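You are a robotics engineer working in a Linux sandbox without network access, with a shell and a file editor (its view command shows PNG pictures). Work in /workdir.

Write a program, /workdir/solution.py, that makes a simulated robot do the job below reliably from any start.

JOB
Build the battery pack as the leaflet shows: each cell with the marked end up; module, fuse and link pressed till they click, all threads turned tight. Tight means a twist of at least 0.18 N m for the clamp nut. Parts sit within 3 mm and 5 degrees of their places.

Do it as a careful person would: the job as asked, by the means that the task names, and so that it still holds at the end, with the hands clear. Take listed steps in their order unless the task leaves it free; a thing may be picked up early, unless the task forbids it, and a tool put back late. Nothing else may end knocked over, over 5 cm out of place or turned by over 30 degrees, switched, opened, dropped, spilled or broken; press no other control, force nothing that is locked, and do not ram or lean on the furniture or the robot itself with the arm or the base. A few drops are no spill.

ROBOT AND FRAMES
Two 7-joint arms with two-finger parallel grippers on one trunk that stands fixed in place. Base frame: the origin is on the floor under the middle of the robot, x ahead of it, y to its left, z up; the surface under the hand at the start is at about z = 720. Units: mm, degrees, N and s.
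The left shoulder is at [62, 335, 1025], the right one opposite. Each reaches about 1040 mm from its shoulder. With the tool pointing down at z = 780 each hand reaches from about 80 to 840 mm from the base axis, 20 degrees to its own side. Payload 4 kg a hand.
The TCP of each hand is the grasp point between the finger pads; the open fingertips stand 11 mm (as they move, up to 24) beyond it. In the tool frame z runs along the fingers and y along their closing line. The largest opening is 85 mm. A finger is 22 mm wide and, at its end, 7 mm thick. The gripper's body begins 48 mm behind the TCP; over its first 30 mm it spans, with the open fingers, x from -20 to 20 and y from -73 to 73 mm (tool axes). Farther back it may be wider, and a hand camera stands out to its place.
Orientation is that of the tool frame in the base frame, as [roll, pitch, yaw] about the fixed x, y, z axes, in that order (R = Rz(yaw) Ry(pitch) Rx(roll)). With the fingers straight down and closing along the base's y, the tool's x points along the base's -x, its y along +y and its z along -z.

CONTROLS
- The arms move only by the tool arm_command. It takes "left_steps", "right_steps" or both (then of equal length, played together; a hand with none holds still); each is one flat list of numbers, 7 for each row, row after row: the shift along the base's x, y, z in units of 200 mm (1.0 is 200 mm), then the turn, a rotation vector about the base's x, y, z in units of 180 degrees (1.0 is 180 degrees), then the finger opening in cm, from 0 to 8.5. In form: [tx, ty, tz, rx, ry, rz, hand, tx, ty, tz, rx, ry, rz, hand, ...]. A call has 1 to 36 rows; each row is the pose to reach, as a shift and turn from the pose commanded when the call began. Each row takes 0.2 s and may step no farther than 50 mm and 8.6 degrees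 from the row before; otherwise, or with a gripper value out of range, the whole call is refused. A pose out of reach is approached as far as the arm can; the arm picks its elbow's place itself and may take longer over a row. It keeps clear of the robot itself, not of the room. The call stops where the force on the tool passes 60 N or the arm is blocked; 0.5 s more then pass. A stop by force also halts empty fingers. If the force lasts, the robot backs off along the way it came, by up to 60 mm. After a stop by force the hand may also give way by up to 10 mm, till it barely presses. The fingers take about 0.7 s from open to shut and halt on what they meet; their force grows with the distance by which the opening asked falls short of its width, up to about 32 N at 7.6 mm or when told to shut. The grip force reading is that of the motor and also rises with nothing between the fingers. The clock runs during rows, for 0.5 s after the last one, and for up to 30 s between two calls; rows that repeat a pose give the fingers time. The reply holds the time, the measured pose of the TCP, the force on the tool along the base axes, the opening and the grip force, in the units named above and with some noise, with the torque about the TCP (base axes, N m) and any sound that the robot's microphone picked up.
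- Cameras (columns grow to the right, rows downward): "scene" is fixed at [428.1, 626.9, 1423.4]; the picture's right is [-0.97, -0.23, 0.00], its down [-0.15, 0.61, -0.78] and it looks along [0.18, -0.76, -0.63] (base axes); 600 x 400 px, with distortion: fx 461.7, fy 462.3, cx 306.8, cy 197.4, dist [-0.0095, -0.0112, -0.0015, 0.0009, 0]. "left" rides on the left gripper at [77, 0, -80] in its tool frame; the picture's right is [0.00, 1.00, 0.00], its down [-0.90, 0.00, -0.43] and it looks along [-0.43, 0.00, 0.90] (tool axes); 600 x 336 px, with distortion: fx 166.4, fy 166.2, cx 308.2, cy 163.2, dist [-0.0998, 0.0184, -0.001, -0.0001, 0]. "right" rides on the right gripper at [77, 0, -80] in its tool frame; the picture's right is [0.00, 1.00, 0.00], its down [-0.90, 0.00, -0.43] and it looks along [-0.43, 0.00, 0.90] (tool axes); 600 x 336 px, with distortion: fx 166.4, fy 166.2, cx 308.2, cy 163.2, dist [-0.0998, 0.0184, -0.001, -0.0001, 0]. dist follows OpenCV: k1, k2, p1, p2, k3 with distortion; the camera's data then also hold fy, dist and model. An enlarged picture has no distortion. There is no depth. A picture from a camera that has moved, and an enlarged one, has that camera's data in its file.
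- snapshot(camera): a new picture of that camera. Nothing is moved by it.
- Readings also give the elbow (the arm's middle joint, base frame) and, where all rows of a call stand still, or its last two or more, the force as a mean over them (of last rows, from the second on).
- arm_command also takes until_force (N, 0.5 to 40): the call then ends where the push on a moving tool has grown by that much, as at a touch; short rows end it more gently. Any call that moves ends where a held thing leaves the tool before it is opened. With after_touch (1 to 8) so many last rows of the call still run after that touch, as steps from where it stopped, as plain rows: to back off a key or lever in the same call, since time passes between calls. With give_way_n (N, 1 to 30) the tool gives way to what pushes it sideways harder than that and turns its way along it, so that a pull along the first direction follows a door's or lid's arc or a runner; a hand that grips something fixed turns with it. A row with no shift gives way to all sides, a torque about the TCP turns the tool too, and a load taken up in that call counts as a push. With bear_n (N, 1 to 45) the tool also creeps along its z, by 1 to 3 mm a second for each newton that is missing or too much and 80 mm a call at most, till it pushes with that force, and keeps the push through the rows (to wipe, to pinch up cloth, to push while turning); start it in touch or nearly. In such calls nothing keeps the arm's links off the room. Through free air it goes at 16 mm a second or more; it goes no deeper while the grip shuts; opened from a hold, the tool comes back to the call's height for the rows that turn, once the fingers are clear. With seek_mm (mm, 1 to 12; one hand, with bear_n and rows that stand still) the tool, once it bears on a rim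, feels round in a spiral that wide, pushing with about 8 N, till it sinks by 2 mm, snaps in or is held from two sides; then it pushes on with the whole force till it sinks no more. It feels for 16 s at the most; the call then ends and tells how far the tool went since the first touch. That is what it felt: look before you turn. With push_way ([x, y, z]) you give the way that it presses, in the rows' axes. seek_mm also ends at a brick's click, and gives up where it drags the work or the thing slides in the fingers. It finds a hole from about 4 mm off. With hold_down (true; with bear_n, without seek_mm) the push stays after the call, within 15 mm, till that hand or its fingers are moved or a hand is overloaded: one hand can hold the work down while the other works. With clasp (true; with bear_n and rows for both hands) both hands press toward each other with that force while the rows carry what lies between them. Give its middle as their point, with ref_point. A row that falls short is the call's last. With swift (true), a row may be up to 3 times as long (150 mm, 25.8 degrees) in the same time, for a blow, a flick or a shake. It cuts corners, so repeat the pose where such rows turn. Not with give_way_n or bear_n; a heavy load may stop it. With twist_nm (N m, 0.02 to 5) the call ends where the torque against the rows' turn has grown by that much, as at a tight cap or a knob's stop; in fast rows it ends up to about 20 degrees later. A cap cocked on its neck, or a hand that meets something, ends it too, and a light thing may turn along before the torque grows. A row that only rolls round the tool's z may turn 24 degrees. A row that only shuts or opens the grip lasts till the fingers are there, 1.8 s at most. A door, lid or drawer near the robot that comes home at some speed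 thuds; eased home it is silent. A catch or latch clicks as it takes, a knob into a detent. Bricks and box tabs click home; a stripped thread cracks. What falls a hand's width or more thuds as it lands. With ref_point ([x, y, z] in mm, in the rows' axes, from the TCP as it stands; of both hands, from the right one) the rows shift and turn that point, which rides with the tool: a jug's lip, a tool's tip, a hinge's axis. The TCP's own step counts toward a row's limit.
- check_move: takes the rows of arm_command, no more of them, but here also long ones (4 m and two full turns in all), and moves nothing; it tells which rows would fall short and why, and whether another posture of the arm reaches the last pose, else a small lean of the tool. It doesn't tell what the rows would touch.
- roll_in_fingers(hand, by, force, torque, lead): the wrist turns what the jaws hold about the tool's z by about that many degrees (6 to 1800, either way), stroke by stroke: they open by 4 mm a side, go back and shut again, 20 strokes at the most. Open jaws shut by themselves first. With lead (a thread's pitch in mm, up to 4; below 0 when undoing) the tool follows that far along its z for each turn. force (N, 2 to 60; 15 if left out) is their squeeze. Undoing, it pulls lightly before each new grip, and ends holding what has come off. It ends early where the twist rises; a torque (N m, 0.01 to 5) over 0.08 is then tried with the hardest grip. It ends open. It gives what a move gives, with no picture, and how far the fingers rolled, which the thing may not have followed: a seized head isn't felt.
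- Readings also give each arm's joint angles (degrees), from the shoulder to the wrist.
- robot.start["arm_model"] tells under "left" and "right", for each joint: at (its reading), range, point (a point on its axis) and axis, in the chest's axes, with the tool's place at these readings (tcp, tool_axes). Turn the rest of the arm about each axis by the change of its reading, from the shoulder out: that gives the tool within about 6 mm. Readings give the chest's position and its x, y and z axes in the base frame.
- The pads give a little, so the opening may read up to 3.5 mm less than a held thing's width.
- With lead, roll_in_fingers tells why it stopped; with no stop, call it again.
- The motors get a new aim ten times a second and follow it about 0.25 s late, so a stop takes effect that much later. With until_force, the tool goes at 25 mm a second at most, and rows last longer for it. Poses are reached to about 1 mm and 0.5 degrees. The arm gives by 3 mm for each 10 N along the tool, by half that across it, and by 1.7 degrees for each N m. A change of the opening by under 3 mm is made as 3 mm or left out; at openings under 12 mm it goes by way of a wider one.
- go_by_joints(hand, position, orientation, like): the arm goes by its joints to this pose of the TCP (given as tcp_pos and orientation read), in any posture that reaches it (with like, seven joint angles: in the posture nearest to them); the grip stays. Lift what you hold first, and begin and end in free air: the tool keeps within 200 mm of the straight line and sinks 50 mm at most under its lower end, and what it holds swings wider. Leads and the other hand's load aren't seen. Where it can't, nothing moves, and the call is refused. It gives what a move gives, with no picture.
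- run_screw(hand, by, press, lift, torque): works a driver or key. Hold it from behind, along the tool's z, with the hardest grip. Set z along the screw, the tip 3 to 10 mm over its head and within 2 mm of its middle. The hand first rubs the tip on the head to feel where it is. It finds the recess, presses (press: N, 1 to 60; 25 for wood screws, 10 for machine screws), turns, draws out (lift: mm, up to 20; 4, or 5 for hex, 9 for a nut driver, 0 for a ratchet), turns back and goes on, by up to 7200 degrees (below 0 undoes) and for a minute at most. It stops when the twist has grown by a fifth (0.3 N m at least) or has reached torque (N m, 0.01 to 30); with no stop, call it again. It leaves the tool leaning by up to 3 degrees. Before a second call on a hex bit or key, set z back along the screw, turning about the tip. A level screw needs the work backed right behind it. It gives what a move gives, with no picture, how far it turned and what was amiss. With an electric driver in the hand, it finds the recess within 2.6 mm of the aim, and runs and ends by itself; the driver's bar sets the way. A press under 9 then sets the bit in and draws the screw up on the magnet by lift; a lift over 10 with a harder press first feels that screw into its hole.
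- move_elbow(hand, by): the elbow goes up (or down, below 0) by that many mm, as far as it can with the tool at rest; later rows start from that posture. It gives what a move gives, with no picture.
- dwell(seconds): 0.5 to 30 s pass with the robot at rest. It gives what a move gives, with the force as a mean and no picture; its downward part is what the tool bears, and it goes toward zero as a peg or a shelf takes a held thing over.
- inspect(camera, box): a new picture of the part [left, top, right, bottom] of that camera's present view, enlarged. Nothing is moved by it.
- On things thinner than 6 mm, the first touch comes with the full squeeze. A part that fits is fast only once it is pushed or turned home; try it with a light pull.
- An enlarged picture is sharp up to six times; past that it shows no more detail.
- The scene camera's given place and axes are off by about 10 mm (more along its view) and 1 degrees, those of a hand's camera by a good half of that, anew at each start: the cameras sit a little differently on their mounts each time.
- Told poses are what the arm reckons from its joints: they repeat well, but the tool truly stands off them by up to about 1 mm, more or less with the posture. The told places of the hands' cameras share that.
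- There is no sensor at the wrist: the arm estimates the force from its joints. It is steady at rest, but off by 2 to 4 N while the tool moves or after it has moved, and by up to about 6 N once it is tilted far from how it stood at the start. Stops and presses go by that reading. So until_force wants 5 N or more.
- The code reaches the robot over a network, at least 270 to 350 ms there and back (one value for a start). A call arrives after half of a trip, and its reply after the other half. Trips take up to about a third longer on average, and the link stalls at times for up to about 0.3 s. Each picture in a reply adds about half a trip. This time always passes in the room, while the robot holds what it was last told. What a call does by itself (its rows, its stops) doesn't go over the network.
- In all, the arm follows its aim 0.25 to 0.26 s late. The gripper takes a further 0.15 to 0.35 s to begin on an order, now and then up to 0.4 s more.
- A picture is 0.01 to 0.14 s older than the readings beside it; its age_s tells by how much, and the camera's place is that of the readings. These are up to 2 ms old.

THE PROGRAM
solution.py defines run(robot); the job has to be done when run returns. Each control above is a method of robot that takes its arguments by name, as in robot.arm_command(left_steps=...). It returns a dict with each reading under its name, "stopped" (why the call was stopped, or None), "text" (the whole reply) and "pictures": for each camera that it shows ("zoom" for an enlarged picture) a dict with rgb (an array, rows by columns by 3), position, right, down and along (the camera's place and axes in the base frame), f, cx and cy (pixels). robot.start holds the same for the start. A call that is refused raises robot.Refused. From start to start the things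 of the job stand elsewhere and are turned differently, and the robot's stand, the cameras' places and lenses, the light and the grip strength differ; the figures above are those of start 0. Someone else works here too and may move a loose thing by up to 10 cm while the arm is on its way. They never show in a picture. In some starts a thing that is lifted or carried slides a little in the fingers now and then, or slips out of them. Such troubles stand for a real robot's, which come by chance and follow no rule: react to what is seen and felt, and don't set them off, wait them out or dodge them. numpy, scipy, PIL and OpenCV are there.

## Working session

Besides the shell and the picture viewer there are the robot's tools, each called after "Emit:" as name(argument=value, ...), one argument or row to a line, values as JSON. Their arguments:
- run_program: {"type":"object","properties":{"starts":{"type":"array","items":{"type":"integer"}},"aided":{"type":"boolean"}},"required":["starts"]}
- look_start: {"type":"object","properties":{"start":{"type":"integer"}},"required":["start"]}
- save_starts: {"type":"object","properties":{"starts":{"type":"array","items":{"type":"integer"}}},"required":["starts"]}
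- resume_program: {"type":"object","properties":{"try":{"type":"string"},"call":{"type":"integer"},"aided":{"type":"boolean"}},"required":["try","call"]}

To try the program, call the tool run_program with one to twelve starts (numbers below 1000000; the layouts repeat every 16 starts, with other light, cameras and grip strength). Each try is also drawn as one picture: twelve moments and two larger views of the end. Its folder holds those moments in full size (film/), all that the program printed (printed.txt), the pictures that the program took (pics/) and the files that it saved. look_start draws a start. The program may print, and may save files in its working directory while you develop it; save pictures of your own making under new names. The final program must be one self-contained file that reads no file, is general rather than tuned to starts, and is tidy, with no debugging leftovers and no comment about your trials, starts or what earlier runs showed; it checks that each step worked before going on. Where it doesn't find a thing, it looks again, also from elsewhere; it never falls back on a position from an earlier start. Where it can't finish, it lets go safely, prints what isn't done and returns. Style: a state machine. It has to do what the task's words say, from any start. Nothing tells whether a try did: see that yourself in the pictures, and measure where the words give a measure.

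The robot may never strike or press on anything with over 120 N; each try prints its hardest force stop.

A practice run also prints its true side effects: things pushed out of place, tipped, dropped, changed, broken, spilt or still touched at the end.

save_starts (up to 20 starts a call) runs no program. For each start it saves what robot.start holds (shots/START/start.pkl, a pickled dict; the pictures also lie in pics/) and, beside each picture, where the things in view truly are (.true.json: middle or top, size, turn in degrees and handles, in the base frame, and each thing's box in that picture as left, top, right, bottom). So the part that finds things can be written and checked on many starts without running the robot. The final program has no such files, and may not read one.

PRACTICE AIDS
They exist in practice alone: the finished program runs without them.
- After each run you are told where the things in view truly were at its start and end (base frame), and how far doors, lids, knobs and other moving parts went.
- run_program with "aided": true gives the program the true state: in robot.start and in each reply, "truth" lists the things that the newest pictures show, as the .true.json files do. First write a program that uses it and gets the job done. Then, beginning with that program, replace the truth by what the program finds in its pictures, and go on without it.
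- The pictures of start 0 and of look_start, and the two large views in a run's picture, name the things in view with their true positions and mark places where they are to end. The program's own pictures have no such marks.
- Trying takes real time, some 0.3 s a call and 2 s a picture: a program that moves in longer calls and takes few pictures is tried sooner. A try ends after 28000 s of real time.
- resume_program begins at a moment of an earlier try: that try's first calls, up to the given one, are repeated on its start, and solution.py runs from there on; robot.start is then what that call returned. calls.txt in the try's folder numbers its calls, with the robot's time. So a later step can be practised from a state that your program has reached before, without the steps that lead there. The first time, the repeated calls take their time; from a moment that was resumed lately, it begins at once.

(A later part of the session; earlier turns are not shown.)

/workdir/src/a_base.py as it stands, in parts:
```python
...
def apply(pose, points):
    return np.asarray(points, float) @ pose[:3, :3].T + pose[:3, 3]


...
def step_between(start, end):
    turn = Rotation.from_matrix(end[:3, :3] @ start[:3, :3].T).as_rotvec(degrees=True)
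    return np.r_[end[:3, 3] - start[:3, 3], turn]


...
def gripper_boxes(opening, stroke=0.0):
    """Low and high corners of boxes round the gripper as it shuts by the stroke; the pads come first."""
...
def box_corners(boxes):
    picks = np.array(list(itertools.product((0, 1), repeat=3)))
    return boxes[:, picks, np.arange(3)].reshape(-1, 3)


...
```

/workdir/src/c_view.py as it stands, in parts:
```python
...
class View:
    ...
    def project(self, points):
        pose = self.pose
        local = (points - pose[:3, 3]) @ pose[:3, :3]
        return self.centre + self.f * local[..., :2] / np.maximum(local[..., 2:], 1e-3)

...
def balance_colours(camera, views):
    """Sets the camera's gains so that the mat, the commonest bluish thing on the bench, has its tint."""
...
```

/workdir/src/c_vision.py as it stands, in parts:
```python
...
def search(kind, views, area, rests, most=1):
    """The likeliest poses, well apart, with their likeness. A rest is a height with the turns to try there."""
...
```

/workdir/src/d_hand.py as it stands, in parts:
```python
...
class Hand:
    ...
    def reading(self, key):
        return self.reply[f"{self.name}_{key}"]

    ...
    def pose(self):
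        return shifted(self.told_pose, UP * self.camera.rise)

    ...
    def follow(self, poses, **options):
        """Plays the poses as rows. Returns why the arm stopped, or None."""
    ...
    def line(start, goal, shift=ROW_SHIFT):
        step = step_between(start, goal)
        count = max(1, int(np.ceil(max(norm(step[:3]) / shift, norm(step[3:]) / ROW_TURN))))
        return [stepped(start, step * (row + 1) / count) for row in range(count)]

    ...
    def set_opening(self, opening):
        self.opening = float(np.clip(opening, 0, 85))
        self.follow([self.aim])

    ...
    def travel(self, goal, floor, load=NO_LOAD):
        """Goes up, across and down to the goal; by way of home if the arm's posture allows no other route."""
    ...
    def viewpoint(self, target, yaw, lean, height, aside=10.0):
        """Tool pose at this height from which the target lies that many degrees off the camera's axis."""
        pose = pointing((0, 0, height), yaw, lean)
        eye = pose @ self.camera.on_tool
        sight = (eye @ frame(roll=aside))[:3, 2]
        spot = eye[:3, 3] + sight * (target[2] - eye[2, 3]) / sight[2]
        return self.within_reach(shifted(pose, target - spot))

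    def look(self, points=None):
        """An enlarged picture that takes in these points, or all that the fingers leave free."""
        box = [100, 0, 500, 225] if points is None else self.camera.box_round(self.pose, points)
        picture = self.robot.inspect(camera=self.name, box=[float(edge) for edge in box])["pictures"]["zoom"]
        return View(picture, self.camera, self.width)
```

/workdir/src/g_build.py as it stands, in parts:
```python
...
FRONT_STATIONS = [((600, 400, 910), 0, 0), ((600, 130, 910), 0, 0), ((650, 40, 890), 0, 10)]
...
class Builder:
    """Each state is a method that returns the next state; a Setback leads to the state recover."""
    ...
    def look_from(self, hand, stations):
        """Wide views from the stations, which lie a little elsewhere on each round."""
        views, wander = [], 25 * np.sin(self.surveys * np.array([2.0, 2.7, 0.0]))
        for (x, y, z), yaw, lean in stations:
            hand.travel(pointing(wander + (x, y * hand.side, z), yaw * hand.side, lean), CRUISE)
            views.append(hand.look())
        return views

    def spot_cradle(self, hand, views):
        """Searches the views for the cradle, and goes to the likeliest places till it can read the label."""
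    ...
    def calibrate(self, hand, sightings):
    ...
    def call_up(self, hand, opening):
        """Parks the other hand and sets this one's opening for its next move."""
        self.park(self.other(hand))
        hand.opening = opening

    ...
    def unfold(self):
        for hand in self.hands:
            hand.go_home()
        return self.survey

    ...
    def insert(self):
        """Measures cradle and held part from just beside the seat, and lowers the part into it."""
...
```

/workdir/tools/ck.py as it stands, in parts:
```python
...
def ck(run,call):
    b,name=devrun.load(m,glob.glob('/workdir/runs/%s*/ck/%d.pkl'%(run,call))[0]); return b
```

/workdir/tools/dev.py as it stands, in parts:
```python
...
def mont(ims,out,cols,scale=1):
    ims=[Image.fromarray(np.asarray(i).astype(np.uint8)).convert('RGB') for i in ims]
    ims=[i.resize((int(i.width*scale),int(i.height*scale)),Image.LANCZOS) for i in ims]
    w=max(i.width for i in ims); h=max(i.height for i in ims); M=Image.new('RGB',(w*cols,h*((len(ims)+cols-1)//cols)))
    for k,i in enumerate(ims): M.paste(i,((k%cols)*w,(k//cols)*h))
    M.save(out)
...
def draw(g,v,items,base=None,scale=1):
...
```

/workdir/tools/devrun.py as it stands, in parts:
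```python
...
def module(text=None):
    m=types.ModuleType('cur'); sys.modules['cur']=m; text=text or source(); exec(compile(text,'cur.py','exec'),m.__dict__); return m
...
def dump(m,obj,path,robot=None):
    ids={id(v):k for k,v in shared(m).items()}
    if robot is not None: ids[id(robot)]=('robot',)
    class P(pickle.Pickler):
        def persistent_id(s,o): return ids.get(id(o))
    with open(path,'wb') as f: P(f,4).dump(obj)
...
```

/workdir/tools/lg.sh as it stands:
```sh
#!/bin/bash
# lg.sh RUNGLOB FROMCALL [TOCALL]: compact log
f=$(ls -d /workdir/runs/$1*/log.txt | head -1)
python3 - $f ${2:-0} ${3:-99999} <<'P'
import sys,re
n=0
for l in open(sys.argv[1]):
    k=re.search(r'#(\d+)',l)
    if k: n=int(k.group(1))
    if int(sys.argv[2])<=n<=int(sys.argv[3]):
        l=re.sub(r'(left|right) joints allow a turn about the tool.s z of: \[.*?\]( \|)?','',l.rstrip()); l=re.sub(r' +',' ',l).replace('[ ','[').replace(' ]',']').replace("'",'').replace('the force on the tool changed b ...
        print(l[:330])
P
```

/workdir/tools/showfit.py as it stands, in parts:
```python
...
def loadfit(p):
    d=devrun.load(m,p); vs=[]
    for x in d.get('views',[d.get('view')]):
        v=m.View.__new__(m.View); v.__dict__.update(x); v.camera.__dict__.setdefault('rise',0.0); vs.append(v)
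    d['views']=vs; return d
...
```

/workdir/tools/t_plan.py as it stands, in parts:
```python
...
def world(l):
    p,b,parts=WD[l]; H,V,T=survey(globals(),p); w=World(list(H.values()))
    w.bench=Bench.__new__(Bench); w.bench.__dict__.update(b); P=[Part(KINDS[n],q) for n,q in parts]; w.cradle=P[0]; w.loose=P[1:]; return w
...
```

```bash
cd /workdir; tools/lg.sh 027_start324 586 640 | cut -c1-260; python3 tools/showfit.py 027_start324 601_o36 618_o37 629_o38 2>&1 | tail -3; cat tools/showfit.py
```

```text
 #587 t1637 r p[680. -436.1 867.1] w85.0 F[-1 -1 0] j[-38 35 49 167]
 #590 t1644 r p[638.2 -458.1 866.9] w85.0 F[-2 -3 0] j[-16 -16 34 64]
 fit 591_p24 confirm link step [-0.41 0.11 -0.02 -0. 0. -1.] [0.94 0.92] err [0.09 -0.89 0.32] tilt 90.0/90
CHOOSE #591 t1644
FETCH #591 t1644 link>[561.23 -143.44] [706.09 -427.92 726.] r+0/179:0.2 r+0/-90:0.0
 #593 t1651 r p[707.4 -427.7 805.1] w31.2 F[-1 -1 0] j[9 -8 67 13]
 fit 594_p25 confirm link step [0.21 -0.29 0. 0. 0. 1.] [0.91 0.91] err [0.3 -1.27 0.] tilt 90.0/90
 #595 t1653 r p[707.1 -428.4 789.7] w31.2 F[-1 -1 -1] j[9 -8 65 14]
 #596 t1657 r {uf8} p[707. -428.2 745.3] w31.2 F[-2 -1 -1] j[8 -8 61 14]
 #597 t1658 r p[707.2 -428.2 745.6] w21.8 F[-1 -1 -1] j[8 -8 61 14]
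 #598 t1660 r p[707.2 -428.5 805.6] w21.8 F[-1 -1 -1] j[10 -10 67 14]
SET_DOWN #598 t1660
 #600 t1665 r p[560.3 -142.4 856.6] w21.8 F[-1 -2 -1] j[-12 10 56 62]
 fit 601_o36 check_hold link step [-0.35 0. 0.1 0. 0.01 -0.] [0.89] err [1.27 -0.84 0.34] tilt 90.2/90
 #602 t1667 r p[561.5 -142.5 785.1] w21.8 F[-1 -2 -1] j[-11 11 47 61]
 #603 t1670 r {uf6} p[561.6 -143. 745.5] w21.8 F[-3 -1 3] j[-11 12 42 61]
 #604 t1671 r p[561. -142.9 743.6] w30.8 F[-1 -2 0] j[-11 12 42 60]
 #605 t1674 r p[561. -142.8 803.9] w30.8 F[-1 -1 -1] j[-11 10 49 62]
CHOOSE #605 t1674
FETCH #605 t1674 link>link [561.23 -143.44 726.] l-55/90:0.1 l-55/0:1.4
 #607 t1679 r p[399.3 -520.4 1019.4] w30.8 F[-1 -1 0] j[-28 7 71 172]
 #609 t1685 l p[561.2 -131. 805.4] w30.8 F[0 -1 0] j[-56 -1 19 82]
 fit 610_p26 confirm link step [-0.07 -1.73 -0. -0. 0. 0.4] [0.96 0.91] err [0.2 -1.17 -0.] tilt 90.0/90
 #611 t1687 l p[560.9 -132.8 790.9] w30.8 F[1 1 0] j[-56 -1 17 83]
 #612 t1690 l {uf8} p[561.1 -133.2 745.4] w30.8 F[1 -1 2] j[-56 1 15 85]
 #613 t1692 l p[561.1 -133.1 745.8] w21.8 F[0 -1 2] j[-56 1 15 85]
 #614 t1694 l p[560.2 -132.9 805.8] w21.8 F[0 1 0] j[-56 0 18 81]
INSERT #614 t1694
 #616 t1702 l p[634. -77.8 865.] w21.8 F[1 -3 1] j[-6 51 39 97]
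 label (12, array([-1.39, -1.07, -0.62, 0.65]))
 fit 618_o37 check_hold link step [0. 0. 0. 0. 0. 0.] [0.] err [-1.62 0.54 -3.77] tilt 0.1/0
 #620 t1706 l p[632.6 -79.5 865.2] w21.8 F[1 -2 1] j[-6 51 40 97]
 #621 t1707 l p[632.2 -79.1 821.3] w21.8 F[2 -3 1] j[-4 54 35 92]
 #622 t1710 l {uf8} p[633.2 -79.1 779.1] w21.8 F[2 -3 -1] j[0 55 31 88]
 #623 t1713 l {uf9} p[633.3 -80.4 773.8] w21.8 F[2 -2 0] j[0 55 30 87] STOP10: TOUCH
 #624 t1716 l {bear_n: 9} p[633.7 -80.5 773.6] w21.8 F[0 0 10] j[2 56 30 86]
PRESS #624 t1716
 #625 t1719 l {bear_n: 18} p[634.2 -81.1 773.5] w21.8 F[-3 2 18] j[2 57 29 85]
 #626 t1722 l {bear_n: 28} p[635.5 -81.9 773.1] w21.8 F[-7 4 29] j[3 57 29 84]
RELEASE #626 t1722
 #627 t1724 l p[635.5 -82. 773.] w27.7 F[1 -2 -2] j[3 57 29 83]
 #628 t1727 l p[633. -79.8 810.4] w27.7 F[2 -2 0] j[-3 54 34 91]
 fit 629_o38 release link step [0.95 -2.08 0. -0. -0. 0.2] [0.11] err [-12.16 -1.7 13.17] tilt 1.8/107
CHOOSE #629 t1727
PRESS_HOME #629 t1727
 #631 t1733 l p[399.4 520. 1020.2] w27.7 F[1 -2 -1] j[-22 6 71 174]
 #633 t1740 r p[613.6 -79. 900.4] w0.0 F[-1 -4 -1] j[4 6 47 -30]
 label (7, array([0.72, 0.38, -0.03, -0.3]))
 #636 t1743 r p[653.9 -78.1 850.2] w0.0 F[-1 -1 2] j[4 5 45 -28]
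 #637 t1744 r p[653.6 -78.4 815.] w0.0 F[-1 -2 0] j[4 5 40 -29]
 #638 t1748 r {uf8} p[653.8 -79. 786.] w0.0 F[-2 -3 -1] j[4 5 37 -29]
PRINT Setback in press_home: the fingertips did not come down where they should
 truth [(cradle, [677, -3, 765], 0), (cell, [697, -14, 764], 0), (cell, [698, -39, 764], 180), (cell, [697, 33, 764], 0), (cell, [696, 57, 764], 180), (cell, [696, 82, 764], 0), (cell, [697, 9, 764], 180), (cell, [698, -63, 764], 0), (cell, [698, -87, 764], 18
RECOVER #638 t1748
 #639 t1751 r p[653.9 -78.7 877.6] w0.0 F[-1 -2 -1] j[4 5 48 -28]
 #640 t1752 l p[399.6 519.8 1020.3] w27.7 F[1 -1 0] j[-22 6 71 174]
"""showfit.py RUN tag [tag...] : draws guess (white) and result (magenta) on the views"""
import sys; sys.path.insert(0,'/workdir/tools')
import devrun,dev,numpy as np,glob
m=devrun.module(); g=vars(m)
def loadfit(p):
    d=devrun.load(m,p); vs=[]
    for x in d.get('views',[d.get('view')]):
        v=m.View.__new__(m.View); v.__dict__.update(x); v.camera.__dict__.setdefault('rise',0.0); vs.append(v)
    d['views']=vs; return d
if __name__=='__main__':
    ims=[]
    for tag in sys.argv[2:]:
        if tag.startswith('-'): continue
        d=loadfit(glob.glob(f'/workdir/runs/{sys.argv[1]}*/fits/{tag}*.pkl')[0])
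        for v in d['views']:
            if 'kind' in d: ims.append(dev.draw(g,v,[(d['kind'],d['guess'],(255,255,255)),(d['kind'],d['r'][0],(255,0,255))]))
            else: ims.append(dev.draw(g,v,[(m.CRADLE,d['near'],(255,255,255))]))
            if '-r' in sys.argv: ims.append(v.rgb)
            if '-c' in sys.argv: ims.append(dev.PAL[v.colours])
    dev.mont(ims,'/tmp/fit.png',3 if '-r' in sys.argv and '-c' in sys.argv else 2)
```

View /tmp/fit.png

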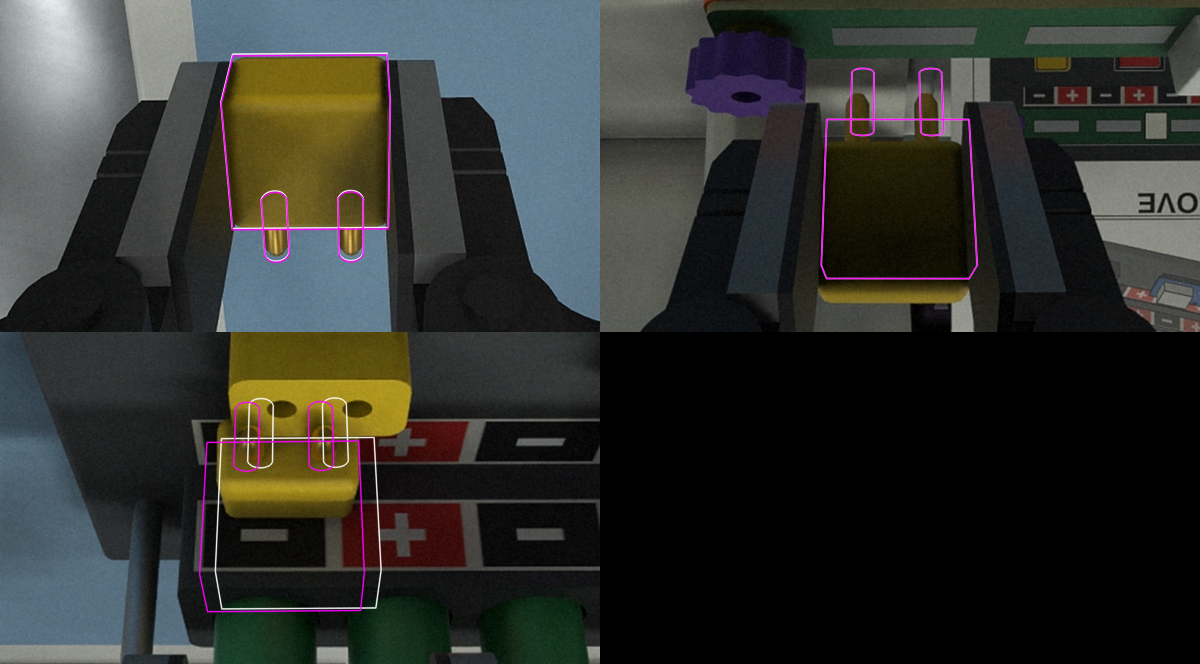

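```bash
cd /workdir; cat > tools/holds.py <<'E'
import sys,re,glob,numpy as np
for f in sorted(glob.glob('/workdir/runs/%s_start*/log.txt'%sys.argv[1])):
    last='';out=[]
    for l in open(f):
        if l.startswith('FETCH'): last=' '.join(l.split()[-2:])
        m=re.search(r'fit (\S+) check_hold (.*) step \[(.*?)\] \[(.*?)\] (err \[(.*?)\])?',l)
        if m:
            st=np.array(m.group(3).split(),float); sh=float(m.group(4)); err=np.array((m.group(6) or '0 0 0').split(),float)
            if np.linalg.norm(st[:3])>float(sys.argv[2]) or sh<0.5 or np.linalg.norm(err)>2.8: out.append('   %s %s st%s sh%.2f err%s %s'%(m.group(1),m.group(2),st[[0,2,4]],sh,err,last))
    print(f.split('/')[-2]); print('\n'.join(out))
E
python3 tools/holds.py 027 1.5
```

```text
027_start320
   113_o3 cell st[-1.51 -0.98  0.02] sh0.57 err[ 3.25 -1.2   0.92] l-30/-119:0.0 l-30/175:0.2
   134_o5 cell st[-1.34 -0.88  0.  ] sh0.62 err[ 2.75 -1.86  1.01] l-30/90:0.0 l-30/160:0.2
   219_o13 cell st[-1.76 -1.31  0.04] sh0.34 err[ 2.94  2.06 -2.9 ] l-15/164:0.1 r+15/84:0.6
   257_o17 cell st[-2.01 -1.54  0.05] sh0.33 err[ 3.36  0.97 -1.57] l-15/164:0.2 r+0/-95:0.8
   275_o19 cell st[ 0.21  0.21 -0.01] sh0.71 err[ 0.64 -2.79 -1.9 ] l-15/164:0.2 r+0/-95:0.8
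   302_o21 clamp st[-0.28 -0.46 -0.03] sh0.84 err[ 0.19 -3.84  0.17] r+30/90:0.0 r+30/84:0.5
   416_o28 nut st[-1.52 -1.17 -0.  ] sh0.72 err[ 3.05 -2.53  0.73] l+0/150:0.0 l+0/159:0.4
   645_o35 fuse st[1.07 1.09 0.01] sh1.00 err[-0.2  -0.68 -0.98] r+0/162:0.0 r+0/90:0.0
   792_o39 link st[-1.78 -1.57 -0.01] sh0.78 err[ 0.18  0.63 -0.65] l-55/60:0.1 l-55/-13:1.5
027_start321
   113_o3 cell st[ 1.41  1.11 -0.05] sh0.65 err[-1.83 -1.79 -0.85] l-15/-90:0.0 l-15/152:0.2
   134_o5 cell st[ 1.53  1.3  -0.07] sh0.66 err[-1.89 -1.54 -0.34] l-30/-135:0.0 l-30/167:0.1
   154_o7 cell st[-0.09 -0.01 -0.03] sh0.64 err[-2.   -1.97 -0.47] l-30/90:0.0 l-30/122:0.3
   174_o9 cell st[ 1.47  1.03 -0.  ] sh0.54 err[-1.76 -1.24  1.23] l-15/119:0.0 l-15/92:1.1
   194_o11 cell st[ 1.45  1.16 -0.07] sh0.54 err[-2.55 -1.01 -1.65] l-30/-135:0.0 l-30/91:1.4
   213_o13 cell st[ 0.79  0.75 -0.04] sh0.47 err[ 0.09 -2.16  0.04] l-15/149:0.0 r+15/92:0.5
   250_o17 cell st[ 1.11  1.02 -0.07] sh0.47 err[-0.43 -2.27 -0.09] l-15/149:0.0 r+0/-88:0.3
   303_o21 contact strip st[-0.27  0.08 -0.01] sh0.47 err[-1.37 -0.13 -0.67] r+15/15:0.1 r+15/-180:0.0
   542_o33 fuse st[0.1  0.21 0.04] sh0.47 err[-0.43  0.01  0.54] r+45/67:0.0 r+45/-178:3.6
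027_start322
   112_o3 cell st[-0.12  0.24 -0.05] sh0.57 err[1.83 1.14 1.94] l-15/119:0.0 l-15/149:0.3
   133_o5 cell st[-1.45 -1.03  0.03] sh0.66 err[1.63 1.9  0.88] l-30/-120:0.0 l-30/179:0.1
   175_o9 cell st[0.41 0.06 0.01] sh0.41 err[ 0.5   0.48 -0.77] l+30/44:0.0 l+30/-90:2.1
   214_o13 cell st[-1.42 -0.86  0.02] sh0.52 err[ 0.51  2.33 -0.91] l-15/179:0.1 r+45/89:1.3
   937_o36 link st[1.65 1.48 0.  ] sh0.61 err[-1.04  1.51 -0.86] r-55/-90:0.0 r-55/-5:1.6
027_start324
   90_o1 cell st[-0.67 -0.04 -0.01] sh0.43 err[-1.26 -1.85 -0.1 ] r+45/90:0.3 r+45/74:0.7
   114_o3 cell st[-1.89 -1.47  0.06] sh0.48 err[ 1.54 -2.22  0.54] l-30/104:0.0 l-30/178:0.1
   135_o5 cell st[-1.3  -0.85  0.02] sh0.60 err[ 1.57 -1.66  0.96] l-30/74:0.0 l-30/179:0.1
   156_o7 cell st[-0.71 -0.42  0.  ] sh0.49 err[ 0.31 -2.9  -0.21] l-30/-135:0.0 l-30/164:0.2
   177_o9 cell st[-0.83 -0.58  0.01] sh0.43 err[-0.6  -1.42  0.1 ] l-30/-135:0.0 l-30/89:2.5
   197_o11 cell st[0.71 0.32 0.  ] sh0.43 err[ 1.41 -1.61  0.26] l+45/-60:0.0 l+45/-90:1.8
   216_o13 cell st[-1.31 -0.92  0.02] sh0.45 err[ 2.08 -0.01 -0.5 ] l-15/179:0.1 r+45/89:1.4
   254_o17 cell st[-1.23 -0.85  0.03] sh0.37 err[ 2.32 -0.68 -0.98] l-15/179:0.2 r-30/-91:1.3
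   431_o29 nut st[-0.42 -0.3   0.  ] sh0.56 err[ 1.37 -2.62  0.33] l+0/-120:0.0 l+0/163:0.4
   618_o37 link st[0. 0. 0.] sh0.00 err[-1.62  0.54 -3.77] l-55/90:0.1 l-55/0:1.4
027_start325
   90_o1 cell st[-0.24 -0.05 -0.03] sh0.49 err[-0.33  0.05 -0.49] r-30/-90:0.0 r-30/-106:0.2
   252_o9 cell st[ 0.37  0.18 -0.01] sh0.40 err[ 1.3  -0.84 -0.37] r+30/60:0.2 r+30/88:1.6
   379_o13 cell st[-0.02  0.05  0.01] sh0.20 err[-2.84  2.04 -0.34] l-15/179:0.1 r+15/88:0.8
   417_o17 cell st[ 0.21  0.27 -0.01] sh0.21 err[-1.95  1.89 -0.2 ] l+0/-166:0.0 r+0/-91:1.0
   466_o21 contact strip st[ 0.45  0.2  -0.05] sh0.63 err[-1.45  3.72  0.52] l+15/-11:0.1 l+15/-180:0.0
   590_o29 nut st[0.72 0.56 0.  ] sh0.37 err[-1.14  4.51 -0.88] l+0/150:0.0 l+0/148:0.3
027_start327
   90_o1 cell st[-0.14  0.15 -0.01] sh0.45 err[-0.72 -1.46  0.34] r+45/90:0.7 r+45/71:0.7
   113_o3 cell st[-1.48 -1.08  0.01] sh0.29 err[ 1.61 -2.87  0.35] l-30/89:0.0 l-30/176:0.1
   134_o5 cell st[-0.24 -0.05 -0.01] sh0.17 err[-0.14 -0.53  0.49] l+30/75:0.0 l+30/-3:0.1
   155_o7 cell st[-0.61 -0.28 -0.03] sh0.20 err[-0.2  -3.58  0.39] l-30/-134:0.0 l-30/176:0.2
   176_o9 cell st[-0.17 -0.01 -0.  ] sh0.15 err[-0.97 -1.62  0.59] l-30/-134:0.0 l-30/101:2.6
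   197_o11 cell st[-1.51 -1.1   0.08] sh0.21 err[-0.41 -3.47  0.68] l-30/120:0.0 l-30/101:2.8
   209_o12 cell st[-0.73 -0.48  0.02] sh0.17 err[-0.8  -2.84  0.43] l-30/120:0.0 l-30/101:2.8
   220_o13 cell st[-0.47 -0.24 -0.02] sh0.16 err[ 1.99 -2.76  0.6 ] l-30/120:0.0 l-30/101:2.8
   330_o16 cell st[-0.27 -0.12 -0.01] sh0.23 err[ 2.41 -2.48  0.41] l-15/-179:0.1 r-30/-91:2.1
   367_o20 cell st[-0.87 -0.59  0.02] sh0.25 err[ 2.86 -1.41 -0.76] l-15/135:0.2 r+30/88:1.0
   526_o31 nut st[0.6  0.43 0.  ] sh0.37 err[-1.11 -2.45 -0.24] l+0/-105:0.0 l+0/162:0.3
   689_o38 link st[0. 0. 0.] sh0.00 err[ 0.44 -0.31 -3.55] l-55/90:0.1 l-55/-5:1.4
027_start328
   90_o1 cell st[ 0.29  0.37 -0.03] sh0.45 err[-0.91 -1.28 -1.07] r-30/-90:0.0 r-30/-108:0.3
   114_o3 cell st[1.51 0.68 0.01] sh0.49 err[ 0.57  0.05 -0.27] l+30/-89:0.0 l+30/-3:0.1
   180_o9 cell st[ 0.92  0.76 -0.03] sh0.46 err[-0.24 -0.73  0.02] r-30/-120:0.7 r-30/-93:1.8
   200_o11 cell st[ 0.71  0.63 -0.04] sh0.44 err[-0.28 -1.12 -0.66] r-30/-135:1.5 r-30/-93:1.4
   258_o17 cell st[ 1.39  1.05 -0.08] sh0.45 err[-1.69 -1.85  0.37] l-15/134:0.3 r+15/86:1.2
   340_o24 contact strip st[-0.13 -0.18 -0.01] sh0.39 err[ 0.97 -0.65 -0.11] r+15/-170:0.0 r+15/-3:0.6
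   351_o25 contact strip st[-0.11 -0.26 -0.04] sh0.34 err[-2.08  0.54  0.21] r+15/-170:0.0 r+15/-3:0.6
   536_o31 nut st[2.1  1.24 0.  ] sh0.31 err[-3.5  -0.14 -1.48] l+0/-180:0.0 l+0/161:0.3
027_start330
   112_o3 cell st[ 0.83  0.54 -0.02] sh0.33 err[-0.87  0.95 -0.09] l-15/104:0.0 l-15/160:0.2
   132_o5 cell st[ 0.79  0.59 -0.03] sh0.28 err[-1.29  1.35 -0.89] l-15/89:0.0 l-15/161:0.3
   152_o7 cell st[-0.31 -0.32  0.01] sh0.39 err[-0.82  1.23 -0.7 ] l-30/-120:0.0 l-30/176:0.1
   172_o9 cell st[0.99 0.29 0.02] sh0.31 err[-1.98 -0.15 -0.47] l+30/44:0.0 l+30/-93:2.0
   192_o11 cell st[0.1  0.   0.01] sh0.35 err[ 0.78  1.02 -0.22] l-30/-135:0.0 l-30/86:2.3
   211_o13 cell st[ 0.46  0.54 -0.03] sh0.45 err[-1.72  1.06  0.05] l-15/179:0.0 r+30/86:1.8
   248_o17 cell st[ 0.54  0.62 -0.04] sh0.42 err[-1.58  0.23  0.23] l-15/179:0.1 r-30/-93:0.6
   297_o21 contact strip st[ 0.42  0.05 -0.03] sh0.35 err[-0.98  1.88 -0.06] l+15/-10:0.2 l+15/-180:0.0
   303_o22 contact strip st[-0.02 -0.2  -0.03] sh0.31 err[-0.28  2.05  0.58] l+15/-10:0.2 l+15/-180:0.0
   321_o25 contact strip st[ 0.01  0.05 -0.02] sh0.34 err[0.17 1.74 0.67] l+15/-10:0.2 l+15/-180:0.0
   327_o26 contact strip st[-0.04  0.02 -0.02] sh0.33 err[-0.33  1.55  0.53] l+15/-10:0.2 l+15/-180:0.0
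027_start331
   190_o11 cell st[ 1.17  1.   -0.09] sh0.47 err[-1.59  0.88  0.37] r-30/-165:0.5 r-30/-91:1.2
   249_o17 cell st[ 1.15  1.05 -0.09] sh0.48 err[-0.82 -0.21  0.03] l-15/164:0.0 r+0/-91:0.2
   320_o23 contact strip st[ 1.43  0.63 -0.  ] sh0.83 err[-0.94  0.26 -1.01] r-15/-175:0.0 r-15/177:0.3
   332_o24 contact strip st[-0.11 -0.12 -0.  ] sh0.24 err[-0.21 -0.31 -1.14] r-15/-175:0.0 r-15/177:0.3
   426_o29 nut st[1.4  0.94 0.  ] sh0.70 err[-2.79 -0.45 -0.39] l+0/150:0.0 l+0/147:0.3
   555_o34 fuse st[-1.57 -1.01  0.  ] sh0.75 err[-0.39  0.01  0.2 ] l-55/60:0.0 l-55/-9:1.6
   601_o37 link st[-1.25 -1.1  -0.01] sh0.85 err[-0.94 -0.06  0.07] l-55/60:0.0 l-55/-8:1.7
027_start333
   92_o1 cell st[-1.54 -0.97  0.02] sh0.68 err[2.39 1.89 0.2 ] l-15/135:0.0 l-15/-119:1.1
   112_o3 cell st[-1.08 -0.57  0.  ] sh0.57 err[ 3.04 -0.75  1.67] l-15/-119:0.0 l-15/165:0.2
   133_o5 cell st[-1.81 -1.2   0.02] sh0.70 err[ 2.95 -0.18  0.79] l-15/134:0.0 l-15/165:0.2
   154_o7 cell st[-1.5  -0.91  0.  ] sh0.74 err[ 3.12 -1.02  1.04] l-15/119:0.0 l-15/150:0.3
   175_o9 cell st[-1.55 -0.93 -0.02] sh0.59 err[ 0.4  -1.3   1.99] l-15/-150:0.0 l-15/90:1.5
   196_o11 cell st[-1.12 -0.78  0.  ] sh0.51 err[ 1.19 -1.68  3.29] l-30/-119:0.0 l-30/90:1.9
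   216_o13 cell st[-0.04  0.01  0.  ] sh0.61 err[ 1.92 -0.51  3.25] l+15/29:0.2 r+30/75:3.2
   255_o17 cell st[ 0.32  0.33 -0.01] sh0.51 err[ 1.8  -0.72  3.17] l+15/-30:0.2 r+45/89:1.5
   299_o21 clamp st[ 0.49  0.48 -0.08] sh0.14 err[ 2.33 -3.06 -2.04] l+45/-94:0.0 l+45/-90:0.8
```

```bash
cd /workdir/tools; cat ck.py; cat > /tmp/r.py <<'E'
from ck import *
import glob,os
for r in sorted(glob.glob('/workdir/runs/027_*')):
    n=sorted(int(os.path.basename(f)[:-4]) for f in glob.glob(r+'/ck/*.pkl'))[0]
    b=ck(os.path.basename(r),n)
    print(r[-3:],*['%s rise %.2f corr %s'%(h.name[0],h.camera.rise,m.step_between(np.eye(4),h.camera.correction)) for h in b.hands])
E
PYTHONPATH=. python3 /tmp/r.py; ls ../runs/027_start320 | head -20; ls ../runs/027_start320/pics | head; ls ../runs/027_start320/pics | wc -l
```

```text
"""from ck import * ; b=ck('020_start3',353)"""
import sys,glob; sys.path.insert(0,'/workdir/tools')
import devrun, numpy as np, time
m=devrun.module()
def ck(run,call):
    b,name=devrun.load(m,glob.glob('/workdir/runs/%s*/ck/%d.pkl'%(run,call))[0]); return b
calls.txt
ck
cur.py
film
film.png
fits
log.txt
pics
printed.txt
solution.py
000_left.json
000_left.png
000_right.json
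000_right.png
000_scene.json
000_scene.png
009_zoom.json
009_zoom.png
012_zoom.json
012_zoom.png
372Traceback (most recent call last):
  File "/tmp/r.py", line 1, in <module>
    from ck import *
  File "/workdir/tools/ck.py", line 4, in <module>
    m=devrun.module()
  File "/workdir/tools/devrun.py", line 8, in module
    m=types.ModuleType('cur'); sys.modules['cur']=m; text=text or source(); exec(compile(text,'cur.py','exec'),m.__dict__); return m
                                                                            ~~~~^^^^^^^^^^^^^^^^^^^^^^^^^^^^^^^^^^^^^^^^^^
  File "cur.py", line 11, in <module>
ModuleNotFoundError: No module named 'cv2'
```

```bash
cd /workdir/tools; cat > py <<'E'
#!/bin/bash
# py FILE : runs a scratch script with the tools on the path
PYTHONPATH=$PYTHONPATH:/workdir/tools python3 "$@"
E
chmod +x py; ./py /tmp/r.py; nproc; free -g | head -2; df -h /workdir | tail -1
```

```text
320 l rise -1.64 corr [-3.38 -3.53  1.05 -0.31  0.34 -0.83] r rise 0.53 corr [ 3.38  6.03  0.54  0.43 -0.13  0.19]
321 l rise -1.54 corr [-0.95 -0.81  9.09 -0.16  0.24  0.07] r rise 0.63 corr [ 0.61 -8.9  -3.1   0.14  0.19 -0.75]
322 l rise -0.93 corr [-0.85  2.73  4.6  -0.27  0.21 -1.07] r rise 0.62 corr [ 5.22 -3.4  -0.67  0.05 -0.5   1.05]
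324 l rise -1.54 corr [-1.11  0.56 11.1  -0.43 -0.05  0.03] r rise 0.51 corr [ 6.92  1.09  8.93 -0.18  0.33  0.38]
325 l rise -1.13 corr [ 2.05  5.37  3.13  0.06  0.44 -0.42] r rise 0.58 corr [-4.32  3.21 -2.09  0.37 -0.26 -0.45]
327 l rise -1.39 corr [ -1.07   0.21 -11.66   0.09  -0.31   0.02] r rise 0.56 corr [ 6.23 -1.1  -8.87 -0.    0.4  -0.2 ]
328 l rise -1.34 corr [-0.46  5.99 -0.35  0.25 -0.07 -0.04] r rise -0.07 corr [  1.23  -3.33 -13.58  -0.34   0.02  -0.2 ]
330 l rise -1.03 corr [-6.27 -7.   -3.17 -0.25  0.29 -1.  ] r rise 0.83 corr [ 4.08  3.22  3.77 -0.93 -0.15 -0.11]
331 l rise -0.05 corr [-1.3   5.06 -1.32  0.09  0.14  0.19] r rise 0.12 corr [ 2.98 -3.2  -5.62 -0.69 -0.43  0.24]
333 l rise 0.42 corr [ 0.4  -1.16 -8.58 -0.2   0.67 -0.32] r rise 0.18 corr [ 2.19  0.52 -1.67 -0.09  0.14 -0.42]
2
               total        used        free      shared  buff/cache   available
Mem:               3           0           2           0           0           3
/dev/vda        252G  3.9G   78G   5% /
```

```bash
cd /workdir/tools; cat dev.py; cat > /tmp/r.py <<'E'
from showfit import *
import cv2
ims=[]
for run,tag in (('320','134_o5'),('321','134_o5'),('324','135_o5'),('333','133_o5')):
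    d=loadfit(glob.glob(f'/workdir/runs/027_start{run}/fits/{tag}*.pkl')[0]); v=d['views'][0]
    im=dev.draw(g,v,[(d['kind'],d['guess'],(255,255,255))]).copy()
    for box in m.gripper_boxes(v.opening)[:2]:
        c=v.project(m.apply(v.tool,m.box_corners(box[None])))
        for i in range(8):
            for j in (1,2,4):
                if not i&j: cv2.line(im,tuple(c[i].round().astype(int)),tuple(c[i|j].round().astype(int)),(255,255,0),1)
    ims.append(im)
dev.mont(ims,'/tmp/fit.png',2)
E
./py /tmp/r.py
```

```text
import sys,pickle,glob,json,os
import numpy as np
from PIL import Image, ImageDraw
np.set_printoptions(precision=1,suppress=True,linewidth=200)
def source(parts=None):
    fs=sorted(glob.glob('/workdir/src/[a-y]_*.py'))
    return ''.join(open(f).read() for f in fs if parts is None or os.path.basename(f)[0] in parts)
def load_src(g,parts=None):
    open('/tmp/cur_src.py','w').write(source(parts)); exec(compile(source(parts),'/tmp/cur_src.py','exec'),g)
SURVEYS=[f'/workdir/runs/012_start{s}' for s in (0,17,34,68,85,102,119,136,153,171)]+[f'/workdir/runs/013_start{s}' for s in (189,202,223)]
def survey(g,path):
    d=pickle.load(open(path+'/log.pkl','rb'))
    class R: start=d['start']
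    hands={n:g['Hand'](R,n) for n in('left','right')}; views=[]
    for l in d['log']:
        v=g['View'].__new__(g['View']); v.__dict__.update(l['view']); v.camera=hands[l['hand']].camera; v.kind=l['kind']; v.hand=l['hand']; views.append(v)
    lay=int(path.split('start')[1])%16; T={}
    for t in d['start']['truth']: T[(t['name'],tuple(t['centre']))]=t
    return hands,views,list(T.values())
def mont(ims,out,cols,scale=1):
    ims=[Image.fromarray(np.asarray(i).astype(np.uint8)).convert('RGB') for i in ims]
    ims=[i.resize((int(i.width*scale),int(i.height*scale)),Image.LANCZOS) for i in ims]
    w=max(i.width for i in ims); h=max(i.height for i in ims); M=Image.new('RGB',(w*cols,h*((len(ims)+cols-1)//cols)))
    for k,i in enumerate(ims): M.paste(i,((k%cols)*w,(k//cols)*h))
    M.save(out)
PAL=np.load('/workdir/tools/pal.npy')
def draw(g,v,items,base=None,scale=1):
    import cv2
    im=np.ascontiguousarray((v.rgb if base is None else base).copy())
    if scale!=1: im=cv2.resize(im,None,fx=scale,fy=scale,interpolation=cv2.INTER_CUBIC)
    for kind,pose,col in items:
        for s in kind.solids:
            px=(v.project(g['apply'](pose,s.corners))+.5)*scale-.5
            if np.abs(px).max()<1e4: cv2.polylines(im,[cv2.convexHull((px*16).astype(np.int32))],True,col,1,cv2.LINE_AA,4)
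    return im
```

View /tmp/fit.png

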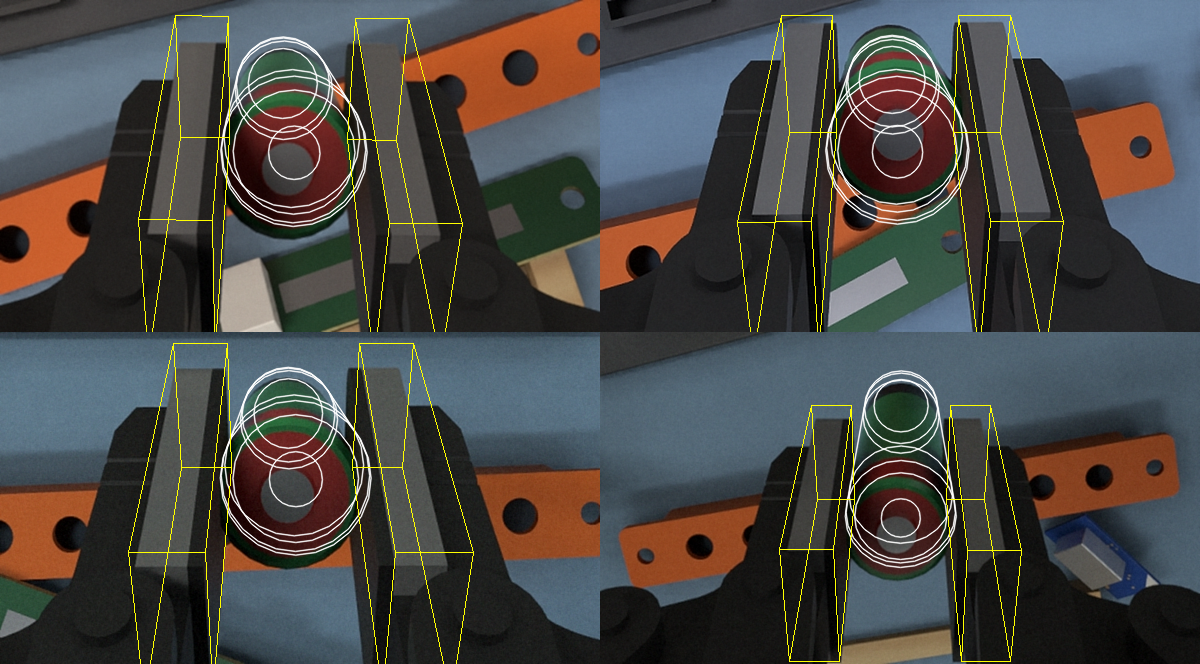

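```bash
cd /workdir; cat tools/opt.sh; cat > tools/exp_cal.py <<'E'
import sys,pickle
sys.path.insert(0,'/workdir/tools')
import devrun, numpy as np
def run(robot):
    m=devrun.module(); b=m.Builder(robot); data={'left':{}, 'right':{}}
    b.unfold(); world=b.world
    def pads(hand,tag):
        for w in (85,40,0):
            hand.set_opening(w); hand.follow([hand.aim]*3)
            pts=m.apply(hand.pose,m.box_corners(m.gripper_boxes(w)[:2]+[[-9.0]*3,[9.0]*3]))
            data[hand.name][tag,w]=hand.look(pts).__dict__
        hand.set_opening(85)
    for hand in b.hands:
        b.call_up(hand,85)
        views=b.look_from(hand,m.FRONT_STATIONS[1:])
        m.balance_colours(hand.camera,views)
        if hand is b.hands[0]: world.cradle=b.spot_cradle(hand,views[-2:])
        labels=[]
        for k,(yaw,lean,ahead,height) in enumerate(m.LABEL_STATIONS):
            target=m.apply(world.cradle.pose,(-ahead,0,0))
            hand.travel(hand.viewpoint(target,yaw*hand.side,lean,height),m.CRUISE)
            labels.append(hand.look(m.apply(world.cradle.pose,m.LABEL_CORNERS*[2,1.1,1])))
            data[hand.name]['joints',k]=hand.reading('joint angles')
            if k in(0,3): pads(hand,k)
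        data[hand.name]['near']=world.cradle.pose.copy()
        b.calibrate(hand,labels)
        data[hand.name]['labels']=[{k:x for k,x in v.__dict__.items() if k!='colours'} for v in labels]
        data[hand.name]['cradle']=world.cradle.pose.copy()
    data['truth']=[t for t in robot.start['truth'] if 'cradle' in t['name']]
    devrun.dump(m,data,'cal.pkl')
E
cat > solution.py <<'E'
import sys
sys.path.insert(0,'/workdir/tools')
from exp_cal import run
E
```

```text
#!/bin/bash
# usage: opt.sh [stop N] [resume RUN CALL]; also installs the dev solution.py
python3 - "$@" <<'P'
import sys,json,re
a=sys.argv[1:]; o={}
if 'stop' in a: o['stop']=int(a[a.index('stop')+1])
if 'as' in a: o['as']=a[a.index('as')+1]
if 'resume' in a: o['resume']=a[a.index('resume')+1]; o['call']=int(a[a.index('resume')+2])
s=open('/workdir/src/g_build.py').read(); o['states']=re.findall(r'    def (\w+)\(self\)',s[s.index('# -- states'):])
json.dump(o,open('/workdir/tools/opt.json','w'))
open('/workdir/solution.py','w').write("import sys\nsys.path.insert(0,'/workdir/tools')\nfrom devrun import run\n")
P
```

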